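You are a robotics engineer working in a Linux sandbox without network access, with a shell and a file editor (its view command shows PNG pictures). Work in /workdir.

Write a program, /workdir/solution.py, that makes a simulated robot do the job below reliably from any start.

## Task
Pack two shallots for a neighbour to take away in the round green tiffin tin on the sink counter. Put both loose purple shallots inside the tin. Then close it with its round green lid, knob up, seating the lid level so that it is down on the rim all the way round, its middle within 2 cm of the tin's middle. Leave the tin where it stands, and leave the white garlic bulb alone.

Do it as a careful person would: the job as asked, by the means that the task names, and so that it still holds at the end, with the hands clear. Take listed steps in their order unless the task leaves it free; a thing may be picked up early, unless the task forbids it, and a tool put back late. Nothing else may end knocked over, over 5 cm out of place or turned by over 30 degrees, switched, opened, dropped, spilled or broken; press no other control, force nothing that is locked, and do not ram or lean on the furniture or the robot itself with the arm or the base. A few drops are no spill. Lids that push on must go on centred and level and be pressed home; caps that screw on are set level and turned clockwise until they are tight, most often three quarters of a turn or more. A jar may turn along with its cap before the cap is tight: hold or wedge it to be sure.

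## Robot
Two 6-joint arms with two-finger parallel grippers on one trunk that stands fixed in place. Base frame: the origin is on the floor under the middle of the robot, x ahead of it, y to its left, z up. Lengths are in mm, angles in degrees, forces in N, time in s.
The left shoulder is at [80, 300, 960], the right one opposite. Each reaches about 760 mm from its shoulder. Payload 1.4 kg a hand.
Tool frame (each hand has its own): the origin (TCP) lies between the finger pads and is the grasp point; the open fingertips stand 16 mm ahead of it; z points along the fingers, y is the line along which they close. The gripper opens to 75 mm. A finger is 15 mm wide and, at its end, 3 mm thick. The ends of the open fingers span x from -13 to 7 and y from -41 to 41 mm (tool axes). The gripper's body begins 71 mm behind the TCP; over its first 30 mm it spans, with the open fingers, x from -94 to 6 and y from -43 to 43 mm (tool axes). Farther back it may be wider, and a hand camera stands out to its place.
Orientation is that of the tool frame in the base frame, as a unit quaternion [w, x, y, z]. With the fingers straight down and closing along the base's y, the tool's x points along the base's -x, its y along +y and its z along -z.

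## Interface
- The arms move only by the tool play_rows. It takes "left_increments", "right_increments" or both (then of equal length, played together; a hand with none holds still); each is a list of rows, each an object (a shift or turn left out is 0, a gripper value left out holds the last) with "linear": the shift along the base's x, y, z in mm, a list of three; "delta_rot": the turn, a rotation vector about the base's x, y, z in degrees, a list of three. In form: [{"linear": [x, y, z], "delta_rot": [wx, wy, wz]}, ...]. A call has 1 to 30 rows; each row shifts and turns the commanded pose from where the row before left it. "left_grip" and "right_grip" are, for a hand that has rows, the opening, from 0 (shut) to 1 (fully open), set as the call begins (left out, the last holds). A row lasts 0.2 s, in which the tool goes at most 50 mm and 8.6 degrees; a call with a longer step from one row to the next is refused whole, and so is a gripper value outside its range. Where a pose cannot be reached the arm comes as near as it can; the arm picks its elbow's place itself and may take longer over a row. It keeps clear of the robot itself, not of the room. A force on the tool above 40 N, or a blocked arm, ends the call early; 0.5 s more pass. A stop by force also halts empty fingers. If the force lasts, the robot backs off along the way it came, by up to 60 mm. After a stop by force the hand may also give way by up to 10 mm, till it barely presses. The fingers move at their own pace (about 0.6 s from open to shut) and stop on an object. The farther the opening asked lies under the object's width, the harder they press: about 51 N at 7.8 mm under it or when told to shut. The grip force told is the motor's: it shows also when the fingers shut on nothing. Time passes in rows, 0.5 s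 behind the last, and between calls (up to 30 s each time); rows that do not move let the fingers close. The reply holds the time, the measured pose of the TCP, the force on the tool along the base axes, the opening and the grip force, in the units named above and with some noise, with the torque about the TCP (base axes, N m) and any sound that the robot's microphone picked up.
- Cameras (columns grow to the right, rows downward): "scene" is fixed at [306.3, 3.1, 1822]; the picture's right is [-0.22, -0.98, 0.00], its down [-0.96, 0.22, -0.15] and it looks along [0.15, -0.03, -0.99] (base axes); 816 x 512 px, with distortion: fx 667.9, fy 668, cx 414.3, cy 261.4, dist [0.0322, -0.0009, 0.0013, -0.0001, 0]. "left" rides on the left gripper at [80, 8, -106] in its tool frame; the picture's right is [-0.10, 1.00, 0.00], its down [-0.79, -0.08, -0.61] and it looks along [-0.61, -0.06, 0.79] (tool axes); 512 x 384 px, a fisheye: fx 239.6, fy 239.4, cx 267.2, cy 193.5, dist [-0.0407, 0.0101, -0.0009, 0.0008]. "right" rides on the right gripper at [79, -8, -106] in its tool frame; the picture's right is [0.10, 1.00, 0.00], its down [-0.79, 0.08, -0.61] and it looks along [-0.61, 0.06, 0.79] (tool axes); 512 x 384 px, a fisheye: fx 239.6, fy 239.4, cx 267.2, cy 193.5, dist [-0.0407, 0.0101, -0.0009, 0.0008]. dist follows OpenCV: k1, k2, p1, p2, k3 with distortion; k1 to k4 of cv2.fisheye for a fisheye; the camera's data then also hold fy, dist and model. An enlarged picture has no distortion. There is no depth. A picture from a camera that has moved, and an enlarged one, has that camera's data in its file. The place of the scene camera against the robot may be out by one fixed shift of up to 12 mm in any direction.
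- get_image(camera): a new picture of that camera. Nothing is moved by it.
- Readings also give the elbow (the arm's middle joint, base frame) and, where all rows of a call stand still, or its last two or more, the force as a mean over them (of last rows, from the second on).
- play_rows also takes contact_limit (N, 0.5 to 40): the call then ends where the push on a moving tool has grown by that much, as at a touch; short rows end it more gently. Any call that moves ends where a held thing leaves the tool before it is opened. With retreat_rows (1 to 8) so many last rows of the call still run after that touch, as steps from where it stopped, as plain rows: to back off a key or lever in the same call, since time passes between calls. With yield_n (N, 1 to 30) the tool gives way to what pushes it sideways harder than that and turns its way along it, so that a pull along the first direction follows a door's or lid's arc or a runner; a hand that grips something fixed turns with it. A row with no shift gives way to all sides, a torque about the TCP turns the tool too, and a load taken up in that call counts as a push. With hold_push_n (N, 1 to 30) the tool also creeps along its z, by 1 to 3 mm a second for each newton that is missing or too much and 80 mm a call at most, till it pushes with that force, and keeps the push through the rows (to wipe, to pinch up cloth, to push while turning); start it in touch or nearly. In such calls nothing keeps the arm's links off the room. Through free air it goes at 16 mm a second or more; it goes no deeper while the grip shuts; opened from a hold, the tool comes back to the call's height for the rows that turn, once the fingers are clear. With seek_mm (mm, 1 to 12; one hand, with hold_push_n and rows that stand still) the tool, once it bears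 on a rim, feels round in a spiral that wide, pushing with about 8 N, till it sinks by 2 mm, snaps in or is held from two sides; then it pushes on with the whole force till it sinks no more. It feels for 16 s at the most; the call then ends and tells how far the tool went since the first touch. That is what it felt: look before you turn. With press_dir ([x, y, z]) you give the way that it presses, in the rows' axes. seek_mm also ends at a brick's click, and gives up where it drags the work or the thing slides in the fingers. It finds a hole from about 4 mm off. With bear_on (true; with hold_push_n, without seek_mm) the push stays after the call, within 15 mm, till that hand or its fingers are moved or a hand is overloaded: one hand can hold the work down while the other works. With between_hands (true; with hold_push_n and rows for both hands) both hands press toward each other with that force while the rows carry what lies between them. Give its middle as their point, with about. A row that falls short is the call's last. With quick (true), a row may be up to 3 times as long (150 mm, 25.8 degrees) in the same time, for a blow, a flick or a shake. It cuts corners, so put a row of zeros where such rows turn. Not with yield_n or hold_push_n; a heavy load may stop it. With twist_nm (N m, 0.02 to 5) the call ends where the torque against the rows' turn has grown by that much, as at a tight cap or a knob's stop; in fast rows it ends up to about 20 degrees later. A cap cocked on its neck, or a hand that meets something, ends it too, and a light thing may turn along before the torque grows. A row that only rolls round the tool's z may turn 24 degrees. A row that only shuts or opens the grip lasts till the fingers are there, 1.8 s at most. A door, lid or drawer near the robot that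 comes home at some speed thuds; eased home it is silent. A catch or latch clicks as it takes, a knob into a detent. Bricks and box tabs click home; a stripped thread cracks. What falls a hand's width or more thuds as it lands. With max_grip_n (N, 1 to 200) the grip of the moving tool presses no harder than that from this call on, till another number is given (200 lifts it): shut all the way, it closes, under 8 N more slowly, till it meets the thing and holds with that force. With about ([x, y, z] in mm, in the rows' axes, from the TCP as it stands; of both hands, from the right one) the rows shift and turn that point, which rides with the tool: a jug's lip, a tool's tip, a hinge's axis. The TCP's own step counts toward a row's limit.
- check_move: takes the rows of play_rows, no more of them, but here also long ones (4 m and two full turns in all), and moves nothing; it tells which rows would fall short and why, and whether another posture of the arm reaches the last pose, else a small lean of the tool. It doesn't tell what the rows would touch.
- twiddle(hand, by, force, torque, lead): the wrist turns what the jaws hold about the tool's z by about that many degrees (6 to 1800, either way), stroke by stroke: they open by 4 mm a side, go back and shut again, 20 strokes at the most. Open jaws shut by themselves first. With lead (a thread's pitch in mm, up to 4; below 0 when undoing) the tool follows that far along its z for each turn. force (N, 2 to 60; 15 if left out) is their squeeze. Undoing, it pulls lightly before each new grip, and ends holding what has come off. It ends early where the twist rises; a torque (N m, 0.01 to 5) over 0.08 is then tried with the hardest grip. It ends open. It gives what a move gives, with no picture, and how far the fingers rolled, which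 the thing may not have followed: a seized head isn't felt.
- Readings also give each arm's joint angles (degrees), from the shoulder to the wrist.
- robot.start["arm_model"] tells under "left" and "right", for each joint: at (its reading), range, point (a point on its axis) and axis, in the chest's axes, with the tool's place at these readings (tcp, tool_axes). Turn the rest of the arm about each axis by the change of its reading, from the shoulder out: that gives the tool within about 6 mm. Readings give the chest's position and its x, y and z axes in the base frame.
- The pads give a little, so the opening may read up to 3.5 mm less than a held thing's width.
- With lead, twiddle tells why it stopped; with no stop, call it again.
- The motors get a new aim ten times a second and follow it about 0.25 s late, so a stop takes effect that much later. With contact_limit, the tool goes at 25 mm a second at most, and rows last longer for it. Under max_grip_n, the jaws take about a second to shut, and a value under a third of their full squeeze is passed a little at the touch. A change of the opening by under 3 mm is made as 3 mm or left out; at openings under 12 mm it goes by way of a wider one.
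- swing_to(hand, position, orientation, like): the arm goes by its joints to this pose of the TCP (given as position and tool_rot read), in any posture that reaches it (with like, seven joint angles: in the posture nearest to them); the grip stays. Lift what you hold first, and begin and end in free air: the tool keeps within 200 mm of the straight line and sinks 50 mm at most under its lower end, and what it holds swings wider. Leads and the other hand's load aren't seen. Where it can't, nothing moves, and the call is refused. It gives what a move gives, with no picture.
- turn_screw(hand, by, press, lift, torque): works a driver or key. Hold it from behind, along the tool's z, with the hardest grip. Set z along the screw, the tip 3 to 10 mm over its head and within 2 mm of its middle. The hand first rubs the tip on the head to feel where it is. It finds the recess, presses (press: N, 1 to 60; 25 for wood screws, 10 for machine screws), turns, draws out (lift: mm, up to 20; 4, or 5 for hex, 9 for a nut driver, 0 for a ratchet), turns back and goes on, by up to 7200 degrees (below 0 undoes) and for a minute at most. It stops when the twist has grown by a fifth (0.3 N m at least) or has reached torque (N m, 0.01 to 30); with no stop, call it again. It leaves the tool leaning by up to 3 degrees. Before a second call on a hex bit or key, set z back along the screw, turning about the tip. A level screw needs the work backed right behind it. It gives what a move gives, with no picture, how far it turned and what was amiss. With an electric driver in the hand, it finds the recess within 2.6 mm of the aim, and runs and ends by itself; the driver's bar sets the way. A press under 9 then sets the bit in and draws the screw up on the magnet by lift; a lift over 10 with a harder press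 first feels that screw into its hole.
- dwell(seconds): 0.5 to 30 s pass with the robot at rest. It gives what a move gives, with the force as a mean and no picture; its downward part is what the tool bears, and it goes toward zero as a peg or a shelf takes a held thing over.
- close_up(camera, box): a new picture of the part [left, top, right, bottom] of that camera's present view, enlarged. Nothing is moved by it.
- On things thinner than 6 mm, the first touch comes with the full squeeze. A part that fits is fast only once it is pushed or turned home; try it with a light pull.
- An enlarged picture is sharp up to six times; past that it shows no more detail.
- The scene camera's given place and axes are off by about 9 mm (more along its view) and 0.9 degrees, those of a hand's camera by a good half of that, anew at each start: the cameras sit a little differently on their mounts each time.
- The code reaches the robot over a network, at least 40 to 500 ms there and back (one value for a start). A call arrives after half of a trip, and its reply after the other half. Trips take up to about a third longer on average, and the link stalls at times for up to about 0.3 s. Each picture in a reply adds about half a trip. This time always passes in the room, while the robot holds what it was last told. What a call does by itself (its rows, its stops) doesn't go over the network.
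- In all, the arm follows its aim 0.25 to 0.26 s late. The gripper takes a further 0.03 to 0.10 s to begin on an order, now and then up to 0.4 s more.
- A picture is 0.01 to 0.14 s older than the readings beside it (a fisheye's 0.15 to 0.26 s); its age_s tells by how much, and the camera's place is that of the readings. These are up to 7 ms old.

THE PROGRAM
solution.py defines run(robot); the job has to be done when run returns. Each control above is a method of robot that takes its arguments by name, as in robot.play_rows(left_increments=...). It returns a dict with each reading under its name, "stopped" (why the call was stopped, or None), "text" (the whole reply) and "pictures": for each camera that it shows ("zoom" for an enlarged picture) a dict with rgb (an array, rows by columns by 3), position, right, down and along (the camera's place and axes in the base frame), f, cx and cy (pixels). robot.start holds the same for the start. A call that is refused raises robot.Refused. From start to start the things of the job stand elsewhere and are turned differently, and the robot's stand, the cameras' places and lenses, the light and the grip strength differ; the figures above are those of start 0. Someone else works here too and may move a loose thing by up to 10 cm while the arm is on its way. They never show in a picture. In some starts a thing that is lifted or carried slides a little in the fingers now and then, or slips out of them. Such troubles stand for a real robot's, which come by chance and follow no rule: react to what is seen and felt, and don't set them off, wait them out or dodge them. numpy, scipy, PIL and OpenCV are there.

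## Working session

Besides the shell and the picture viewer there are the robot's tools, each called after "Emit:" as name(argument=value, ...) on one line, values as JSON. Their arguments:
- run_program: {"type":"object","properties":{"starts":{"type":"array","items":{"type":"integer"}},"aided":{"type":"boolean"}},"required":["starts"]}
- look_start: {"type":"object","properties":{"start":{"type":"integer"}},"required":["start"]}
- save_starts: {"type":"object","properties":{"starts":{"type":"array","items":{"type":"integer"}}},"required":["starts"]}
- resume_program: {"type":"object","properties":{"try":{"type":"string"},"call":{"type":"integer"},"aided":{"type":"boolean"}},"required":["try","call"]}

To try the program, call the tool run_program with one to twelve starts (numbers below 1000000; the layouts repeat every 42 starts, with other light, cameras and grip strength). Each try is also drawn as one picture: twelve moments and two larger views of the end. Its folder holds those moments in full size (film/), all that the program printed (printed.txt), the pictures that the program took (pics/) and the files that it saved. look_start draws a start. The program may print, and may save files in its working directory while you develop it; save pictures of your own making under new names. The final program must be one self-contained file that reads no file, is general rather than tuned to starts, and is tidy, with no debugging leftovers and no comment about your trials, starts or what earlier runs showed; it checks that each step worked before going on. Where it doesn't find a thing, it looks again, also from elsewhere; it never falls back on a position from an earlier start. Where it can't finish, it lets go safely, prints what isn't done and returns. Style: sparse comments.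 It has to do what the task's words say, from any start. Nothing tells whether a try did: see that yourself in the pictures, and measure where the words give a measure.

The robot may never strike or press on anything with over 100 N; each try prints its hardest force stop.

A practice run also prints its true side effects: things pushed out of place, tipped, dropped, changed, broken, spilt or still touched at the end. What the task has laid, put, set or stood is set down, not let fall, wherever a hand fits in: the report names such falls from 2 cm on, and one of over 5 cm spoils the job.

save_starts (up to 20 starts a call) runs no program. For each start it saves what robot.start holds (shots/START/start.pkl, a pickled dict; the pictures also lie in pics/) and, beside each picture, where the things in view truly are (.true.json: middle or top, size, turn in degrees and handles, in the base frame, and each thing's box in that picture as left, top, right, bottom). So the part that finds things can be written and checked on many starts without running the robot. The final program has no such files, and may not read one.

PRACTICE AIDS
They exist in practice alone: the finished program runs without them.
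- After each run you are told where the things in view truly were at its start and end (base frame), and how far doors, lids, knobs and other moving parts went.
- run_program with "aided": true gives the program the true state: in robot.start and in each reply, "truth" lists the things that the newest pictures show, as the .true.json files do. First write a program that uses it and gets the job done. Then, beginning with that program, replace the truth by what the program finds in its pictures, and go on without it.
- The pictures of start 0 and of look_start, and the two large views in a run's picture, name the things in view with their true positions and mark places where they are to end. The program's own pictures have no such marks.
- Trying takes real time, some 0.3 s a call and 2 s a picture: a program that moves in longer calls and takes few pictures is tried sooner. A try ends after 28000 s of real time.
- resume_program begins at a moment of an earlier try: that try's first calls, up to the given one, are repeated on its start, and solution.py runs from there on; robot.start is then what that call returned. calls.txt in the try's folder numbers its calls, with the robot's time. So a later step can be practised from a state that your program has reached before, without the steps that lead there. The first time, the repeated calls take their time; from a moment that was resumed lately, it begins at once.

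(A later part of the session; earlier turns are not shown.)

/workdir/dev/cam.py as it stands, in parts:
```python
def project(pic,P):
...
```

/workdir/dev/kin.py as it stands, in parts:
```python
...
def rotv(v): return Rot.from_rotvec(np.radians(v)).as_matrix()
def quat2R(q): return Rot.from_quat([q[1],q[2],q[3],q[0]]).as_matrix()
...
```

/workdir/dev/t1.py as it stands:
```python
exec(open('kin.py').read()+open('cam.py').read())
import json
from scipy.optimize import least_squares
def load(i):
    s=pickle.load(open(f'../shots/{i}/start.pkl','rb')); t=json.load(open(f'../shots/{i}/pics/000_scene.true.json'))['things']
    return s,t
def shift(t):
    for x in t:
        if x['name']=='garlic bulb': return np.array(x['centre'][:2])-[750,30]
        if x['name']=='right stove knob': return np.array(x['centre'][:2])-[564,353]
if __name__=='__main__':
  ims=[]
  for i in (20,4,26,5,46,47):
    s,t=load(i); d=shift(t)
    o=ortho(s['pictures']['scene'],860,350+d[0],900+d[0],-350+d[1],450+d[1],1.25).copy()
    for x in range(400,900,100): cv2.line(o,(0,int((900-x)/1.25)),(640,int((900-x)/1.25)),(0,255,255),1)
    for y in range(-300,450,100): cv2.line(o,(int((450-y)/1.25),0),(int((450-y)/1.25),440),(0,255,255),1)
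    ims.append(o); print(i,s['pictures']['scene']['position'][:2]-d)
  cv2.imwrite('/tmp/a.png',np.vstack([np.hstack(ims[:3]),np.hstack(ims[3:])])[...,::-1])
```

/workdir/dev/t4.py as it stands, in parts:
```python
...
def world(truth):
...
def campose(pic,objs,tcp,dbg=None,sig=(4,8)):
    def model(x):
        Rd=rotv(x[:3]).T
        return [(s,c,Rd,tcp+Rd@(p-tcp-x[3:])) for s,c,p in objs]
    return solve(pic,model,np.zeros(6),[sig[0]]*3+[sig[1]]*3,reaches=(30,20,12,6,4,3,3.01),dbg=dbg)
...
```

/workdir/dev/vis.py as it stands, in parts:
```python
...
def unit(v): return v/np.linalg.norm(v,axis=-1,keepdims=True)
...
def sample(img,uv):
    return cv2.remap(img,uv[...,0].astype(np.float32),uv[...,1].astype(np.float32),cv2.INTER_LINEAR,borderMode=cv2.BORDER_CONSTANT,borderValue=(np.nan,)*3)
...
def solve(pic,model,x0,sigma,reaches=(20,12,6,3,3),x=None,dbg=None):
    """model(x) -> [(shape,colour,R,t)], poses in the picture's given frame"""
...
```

View /tmp/a.png

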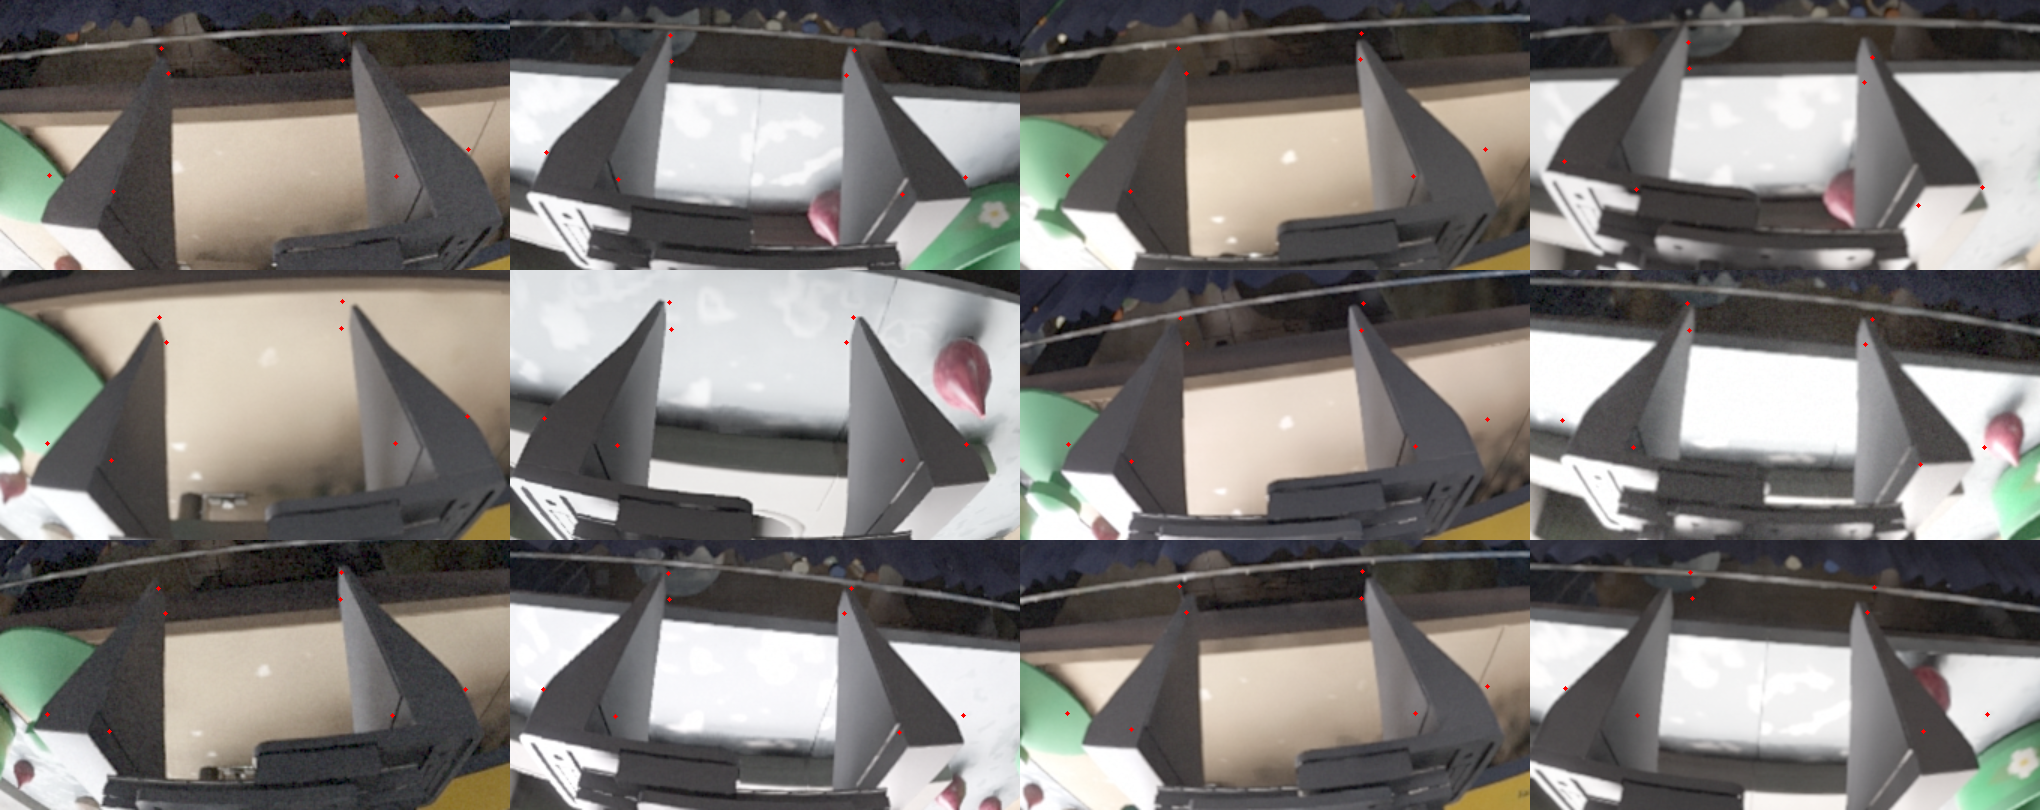

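```bash
cd /workdir/dev; cat > t8.py <<'E'
from t4 import *
from scipy.optimize import least_squares
for st,h,x,arm,dbg,objs,pic in pickle.load(open('/tmp/all.pkl','rb'))[:12:2]:
    R=quat2R(arm[h+'_tool_rot']); print(h,(R.T@(pic['position']-arm[h+'_position'])).round(1),end=' ')
print()
def intool(p,c,R):
    o=dict(p); o['position']=R.T@(p['position']-c)
    for k in('right','down','along'): o[k]=R.T@p[k]
    return o
data=[]
for i in range(60):
    s,t=load(i)
    for h in('left','right'): data.append(intool(s['pictures'][h],np.array(s[h+'_position']),quat2R(s[h+'_tool_rot'])))
for st,h,x,arm,dbg,objs,pic in pickle.load(open('/tmp/all.pkl','rb'))[::2]: data.append(intool(pic,np.array(arm[h+'_position']),quat2R(arm[h+'_tool_rot'])))
print('given mount sd',np.std([d['position']*[1,np.sign(d['position'][1]),1] for d in data[:120]],0).round(1))
def lines(v):
    yi=lambda z: v[0]+(v[1]-v[0])*(16-z)/76
    E1=[(6,yi(z),z) for z in(10,-55)]
    E2=[(6,y,z) for y,z in zip(v[2:7],(14,-5,-25,-42,-56))]
    E3=[(x,yi(z),z) for x,z in zip(v[7:10],(12,-10,-30))]
    E4=[(6,45,v[10]),(6,58,v[10])]
    return E1,E2,E3,E4
def points(v):
    P=[];T=[]
    for L,k in zip(lines(v),(10,4,6,6)):
        L=np.array(L,float)
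        for a,b in zip(L,L[1:]):
            for t in (np.arange(k)+.5)/k: P.append(a+(b-a)*t);T.append(unit(b-a))
    P=np.array(P);T=np.array(T)
    return np.vstack([P,P*[1,-1,1]]),np.vstack([T,T*[1,-1,1]])
def grad(p):
    if 'gx' not in p:
        g=cv2.GaussianBlur(np.sqrt(p['rgb'].astype(np.float32).mean(2)+4),(0,0),1.)
        p['gy'],p['gx']=np.gradient(g)
def strength(p,uv,n):
    return np.sqrt(np.abs(np.nan_to_num(sample(p['gx'],uv)*n[...,0]+sample(p['gy'],uv)*n[...,1])))
def mv(x,P): return P@rotv(x[:3]).T+x[3:]
def fit(p,v,coarse=True):
    grad(p); P,T=points(v); uv=project(p,P); d=unit(project(p,P+T)-uv); n=np.stack([d[:,1],-d[:,0]],1)
    g=np.arange(-11,11.1,1.); G=np.stack(np.meshgrid(g,g,g),-1).reshape(-1,3); G=G[np.linalg.norm(G,axis=1)<13]
    sc=np.minimum(strength(p,project(p,P+G[:,None]),n),.8).mean(1)
    x=np.r_[0,0,0,G[np.argmax(sc)]]
    for reach in(4,2.5,2):
        uv=project(p,mv(x,P)); o=np.arange(-reach,reach+.1,.25)
        s=strength(p,uv[:,None]+n[:,None]*o[:,None],n[:,None]); j=s.argmax(1); ok=(j>0)&(j<len(o)-1)&(s.max(1)>.25)
        U=uv+n*o[j][:,None]
        f=lambda x: np.r_[np.sum((project(p,mv(x,P))-U)*n,1)[ok],2*x[:3]/.4,2*x[3:]/4]
        r=least_squares(f,x,loss='cauchy'); x=r.x
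    return x,U,n,ok,sc.max()
v=np.array([37.5,42,40.5,45,52,60,62,-10,-33,-58,-60.])
if __name__=='__main__':
  for rep in range(6):
    H=np.eye(len(v))*.3;g=np.zeros(len(v));X=[];rms=[]
    for p in data:
        x,U,n,ok,sc=fit(p,v);X.append(x)
        f=lambda v,x: np.sum((project(p,mv(x,points(v)[0]))-U)*n,1)[ok]
        r=f(v,x);J=np.stack([(f(v+.01*e,x)-r)/.01 for e in np.eye(len(v))]+[(f(v,x+.01*e)-r)/.01 for e in np.eye(6)],1)
        w=1/(1+r**2)/4;m=len(v);rms.append((np.median(abs(r)),(abs(r)<1).sum()/len(ok)))
        A=J.T@(J*w[:,None]);b=J.T@(w*r);W=np.diag([1/.4**2]*3+[1/16]*3);A[m:,m:]+=W;b[m:]+=W@x
        K=A[:m,m:]@np.linalg.inv(A[m:,m:]);H+=A[:m,:m]-K@A[m:,:m];g+=b[:m]-K@b[m:]
    v=v-np.linalg.solve(H,g);X=np.array(X)
    print(v.round(1),'mean',X.mean(0).round(1),'sd',X.std(0).round(1),np.mean(rms,0).round(2),np.min(rms,0).round(2))
  print(X[120:].round(1)[:16])
  ims=[]
  for k in np.argsort(np.array(rms)[:,1])[[0,1,2,3,60,100]]:
    p=data[k];o=cv2.resize((255*(p['rgb']/255.)**.55).astype(np.uint8)[140:320,100:440],None,fx=2,fy=2)
    for u in project(p,mv(X[k],points(v)[0])): cv2.circle(o,tuple(((u+.5-[100,140])*2).astype(int)),1,(255,0,0),-1)
    ims.append(o)
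  cv2.imwrite('/tmp/a.png',np.vstack([np.hstack(ims[r:r+3]) for r in(0,3)])[...,::-1])
E
time python3 t8.py
```

```text
right [  80.    -8.3 -106.7] right [  80.    -8.2 -106.6] right [  79.9   -7.3 -106.1] right [  80.    -7.6 -106.5] left [  79.4    7.3 -106.5] left [  79.6    7.4 -106.5] 
given mount sd [0.6 0.4 0.5]
[ 37.8  42.3  41.7  45.   52.1  60.1  62.7 -10.9 -31.8 -54.3 -60.9] mean [ 0.1 -0.  -0.  -0.5 -0.  -3.4] sd [0.5 0.2 0.4 3.9 3.3 5.3] [0.47 0.68] [0.27 0.45]
[ 37.8  42.1  41.9  44.8  51.8  59.7  62.9 -10.8 -31.3 -50.6 -61.3] mean [ 0.1 -0.1  0.1 -1.2  0.1 -2.1] sd [0.4 0.3 0.4 4.  3.3 5.7] [0.42 0.76] [0.22 0.5 ]
[ 37.6  41.9  41.7  44.5  51.5  59.2  62.9 -10.5 -30.7 -48.9 -61.6] mean [ 0.1 -0.   0.1 -1.1  0.1 -1.5] sd [0.4 0.2 0.4 3.9 3.3 5.7] [0.37 0.81] [0.25 0.5 ]
[ 37.5  41.8  41.6  44.3  51.2  58.8  62.9 -10.1 -30.3 -48.1 -61.8] mean [ 0.2 -0.   0.1 -0.9  0.1 -1.3] sd [0.4 0.2 0.4 3.9 3.3 5.7] [0.35 0.82] [0.21 0.44]
[ 37.4  41.6  41.4  44.2  50.9  58.5  63.   -9.6 -30.  -47.6 -61.9] mean [ 0.2 -0.   0.1 -0.7  0.1 -1. ] sd [0.4 0.3 0.4 4.  3.3 5.7] [0.33 0.83] [0.21 0.47]
[ 37.4  41.6  41.3  44.   50.7  58.2  62.9  -9.2 -29.7 -47.2 -62.1] mean [ 0.2 -0.   0.1 -0.5  0.1 -1. ] sd [0.4 0.3 0.4 3.9 3.3 5.7] [0.33 0.83] [0.21 0.45]
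[[ 0.5 -0.1  0.1 -1.5 -0.9  4.6]
 [ 0.4 -0.  -0.  -1.5 -1.1  4.3]
 [ 0.2 -0.   0.  -1.1 -0.4  5.3]
 [ 0.1 -0.  -0.  -1.  -0.5  4.7]
 [-0.1 -0.   0.  -2.2  2.6 -4.3]
 [-0.  -0.  -0.  -2.2  2.6 -4.6]
 [ 0.  -0.   0.  -2.4  2.3 -4.5]
 [ 0.2  0.   0.7 -2.5  2.8 -4.7]
 [ 0.5 -0.   0.1  3.  -1.  -9.1]
 [ 0.8  0.   0.4  2.6 -0.6 -8.7]
 [ 0.5  0.   0.2  2.8 -0.3 -7.8]
 [ 0.9  0.1 -0.   2.6 -1.2 -8.4]
 [-0.  -0.   0.   5.4  3.2 -5. ]
 [ 0.  -0.  -0.   5.6  2.8 -4.6]
 [ 0.1 -0.   0.   5.9  3.1 -5.5]
 [ 0.1 -0.1  0.   5.5  3.3 -4.8]]
real	1m8.053s
user	1m2.860s
sys	0m8.152s
```

View /tmp/a.png

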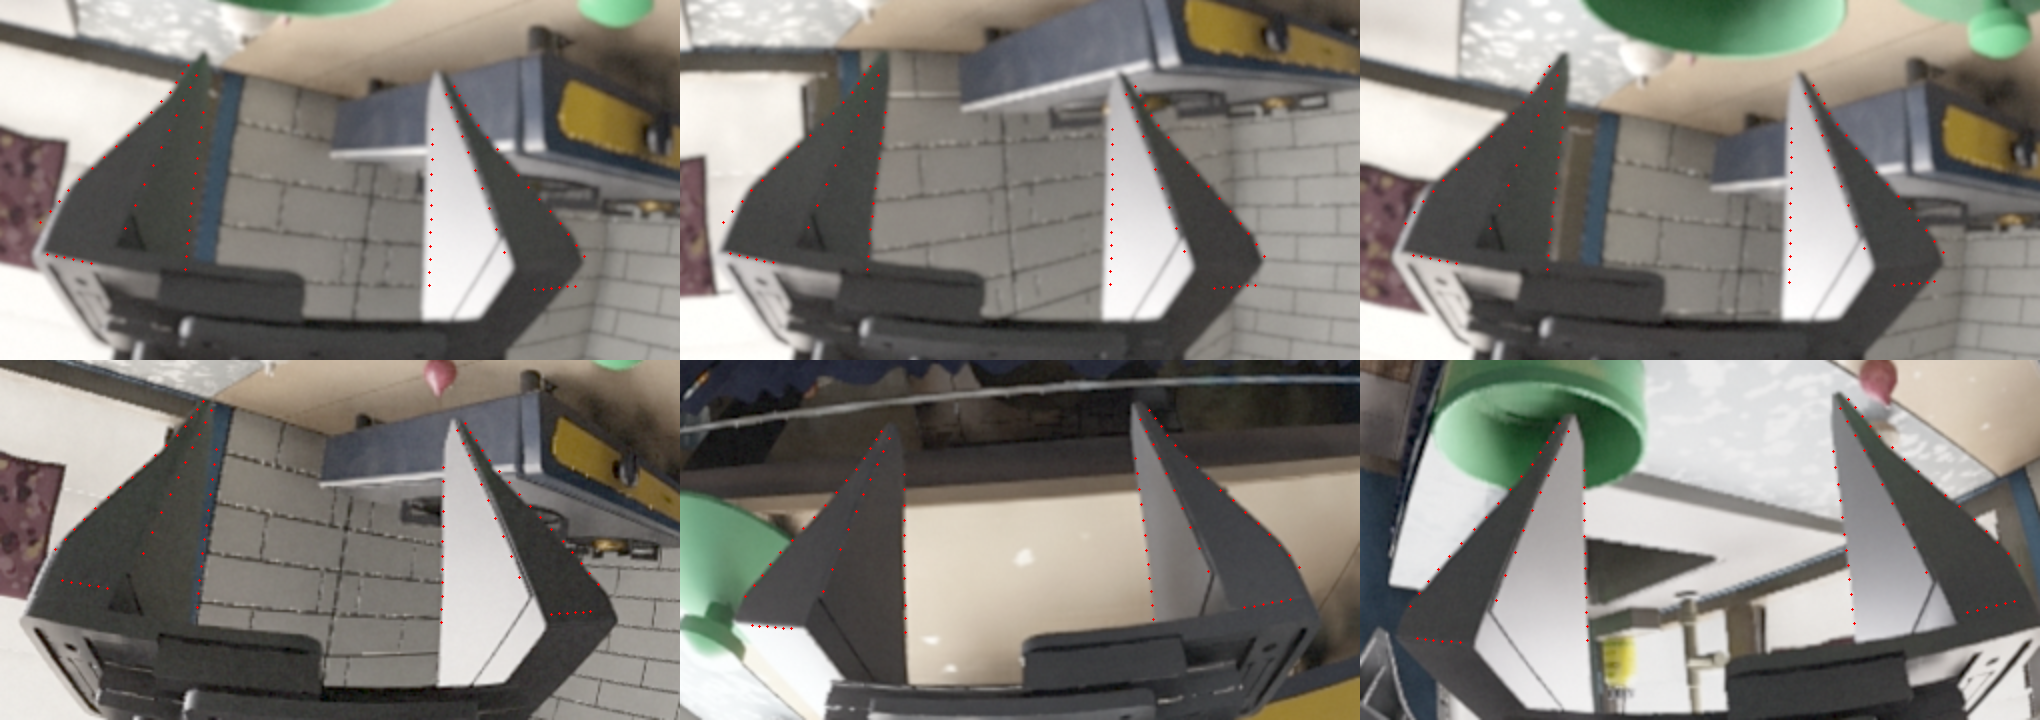

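```bash
cd /workdir/dev; sed -i 's/g=np.arange(-11,11.1,1.); /g=np.arange(-19.5,19.6,1.5); /; s/axis=1)<13\]/axis=1)<21]/; s/^v=np.array.*/v=np.array([37.3,41.3,41.1,43.7,50.3,57.7,62.7,-8.5,-29,-46.5,-62.6])/; s/range(6):/range(5):/; s/2\*x\[3:\]\/4\]/2*x[3:]\/6]/; s/\[1\/16\]/[1\/36]/' t8.py; sed -i 's/X\[120:\].round(1)\[:16\]/X[120:].reshape(8,4,6).mean(1).round(1),X[120:].reshape(8,4,6).std(1).round(1)[:,3:].tolist(),np.sort(np.linalg.norm(X[:120,3:],axis=1)).round()[-12:]/' t8.py; time python3 t8.py
```

```text
right [  80.    -8.3 -106.7] right [  80.    -8.2 -106.6] right [  79.9   -7.3 -106.1] right [  80.    -7.6 -106.5] left [  79.4    7.3 -106.5] left [  79.6    7.4 -106.5] 
given mount sd [0.6 0.4 0.5]
[ 37.3  41.4  41.1  43.9  50.5  58.   63.   -8.7 -29.5 -46.8 -62.2] mean [ 0.2 -0.1  0.1 -0.2  0.1 -0.4] sd [0.3 0.3 0.4 4.  3.2 5.9] [0.32 0.83] [0.19 0.49]
[ 37.4  41.5  41.2  44.   50.7  58.1  63.2  -9.  -29.7 -47.1 -62. ] mean [ 0.2 -0.   0.1 -0.2  0.1 -0.7] sd [0.3 0.2 0.4 4.  3.2 5.8] [0.31 0.83] [0.19 0.44]
[ 37.4  41.6  41.3  44.1  50.8  58.3  63.3  -9.3 -29.9 -47.3 -61.9] mean [ 0.1  0.   0.1 -0.4  0.1 -0.8] sd [0.3 0.3 0.4 4.  3.2 5.8] [0.31 0.83] [0.19 0.44]
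[ 37.5  41.6  41.4  44.2  51.   58.4  63.4  -9.6 -30.2 -47.5 -61.7] mean [ 0.2  0.   0.1 -0.5  0.1 -0.9] sd [0.3 0.3 0.4 4.  3.2 5.9] [0.31 0.83] [0.22 0.48]
[ 37.5  41.7  41.5  44.3  51.1  58.5  63.5  -9.8 -30.4 -47.8 -61.6] mean [ 0.2 -0.   0.1 -0.5  0.1 -1. ] sd [0.3 0.2 0.4 4.  3.2 5.8] [0.31 0.84] [0.21 0.45]
[[ 0.3 -0.   0.  -1.3 -0.7  4.1]
 [ 0.1 -0.   0.2 -2.3  2.6 -4.7]
 [ 0.6  0.   0.1  2.8 -0.8 -8.6]
 [ 0.1 -0.  -0.   5.6  3.1 -5.2]
 [ 0.6 -0.1 -0.  -0.2 -1.   4.1]
 [ 0.1  0.   0.6 -3.2  0.1 -5.5]
 [ 0.8 -0.   0.6 -7.8 -3.9  6.9]
 [ 0.3  0.1  0.5  3.4  6.1 -7. ]] [[0.2, 0.3, 0.9], [0.2, 0.2, 0.2], [0.2, 0.3, 0.5], [0.2, 0.2, 0.3], [0.1, 0.3, 0.3], [0.2, 0.2, 0.7], [1.1, 0.7, 3.7], [0.3, 0.1, 0.4]] [11. 11. 11. 12. 13. 13. 13. 14. 14. 14. 15. 20.]
real	1m1.670s
user	0m57.574s
sys	0m6.952s
```

View /tmp/a.png

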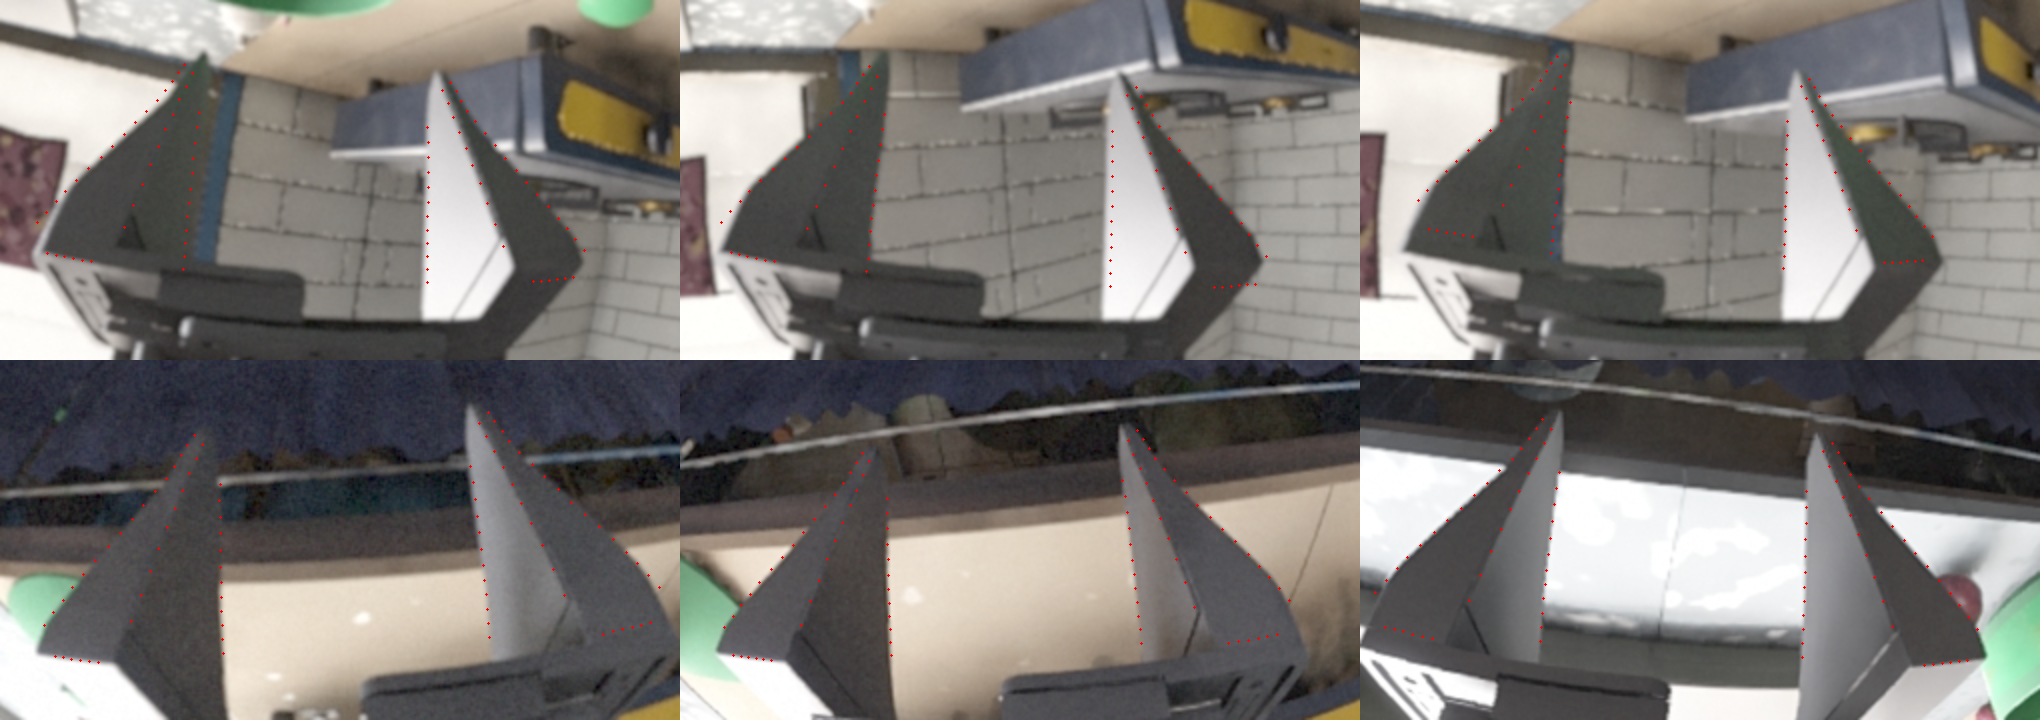

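```bash
cd /workdir/dev
cat > t9.py <<'E'
from t4 import *
import sys
TIN=[[(58.4,1.5),(65,7.4),(65,50),(64.5,60)]]
LID=[[(68,5.7),(68.2,8.3),(10,22)],[(11,36),(20,41.7),(20,51.2),(10,57.2)]]
SH=[[(5.6,1),(11.5,5.2),(15,13.7),(13.5,22.2),(5.6,32.3)]]
def fix(pic,x,piv):
    R=rotv(x[:3]); o=dict(pic)
    for k in('right','down','along'): o[k]=R@pic[k]
    o['position']=piv+R@(pic['position']-piv)+x[3:]; return o
def w2(ob): return [(TIN if len(a)==1 and c=='green' else LID if c=='green' else SH,c,q) for a,c,q in ob]
BOX=[((525,1000),(-700,-130),(860,885)),((580,900),(203,800),(890,965))]
def overlay(pic,d,crop,k):
    o=cv2.resize((255*(pic['rgb']/255.)**.6).astype(np.uint8),None,fx=k,fy=k,interpolation=cv2.INTER_CUBIC)
    for b in BOX:
        for ax in range(3):
            for i in(0,1):
                for j in(0,1):
                    t=np.arange(b[ax][0],b[ax][1],5. if ax==2 else 10.);P=np.zeros((len(t),3));P[:,ax]=t;P[:,(ax+1)%3]=b[(ax+1)%3][i];P[:,(ax+2)%3]=b[(ax+2)%3][j]
                    for u in project(pic,P+[d[0],d[1],0]):
                        if abs(u).max()<2000: cv2.circle(o,tuple(((u+.5)*k).astype(int)),1,(255,0,0),-1)
    c=(project(pic,np.array(crop)+[d[0],d[1],0])*k).astype(int)
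    o=np.pad(o,((400,400),(400,400),(0,0)))
    return o[c[1]+400-190:c[1]+400+190,c[0]+400-230:c[0]+400+230]
ims=[]
A=pickle.load(open('/tmp/all.pkl','rb')); D={0:(0,-50),1:(0,0),4:(0,0),22:(0,-50)}
def hand(i,crop):
    st,h,x,arm,dbg,objs,pic=A[i]; tcp=np.array(arm[h+'_position']); x,_,_=campose(pic,w2(objs),tcp); return overlay(fix(pic,x,tcp),D[st],crop,3)
def scene(i,crop):
    s,t=load(i);p=s['pictures']['scene'];x,_,_=campose(p,w2(world(t)),p['position'],None,(.7,10)); return overlay(fix(p,x,p['position']),shift(t),crop,3)
S=[600,210,930];K=[540,-140,875]
ims=[hand(10,S),hand(16,S),hand(34,S),hand(28,S),scene(47,S),scene(4,S),scene(20,S),scene(10,S),hand(0,K),hand(10,K),hand(38,K),scene(4,K)]
cv2.imwrite('/tmp/a.png',np.vstack([np.hstack(ims[r:r+4]) for r in(0,4,8)])[...,::-1])
E
python3 t9.py
```

```text
(no output)
```

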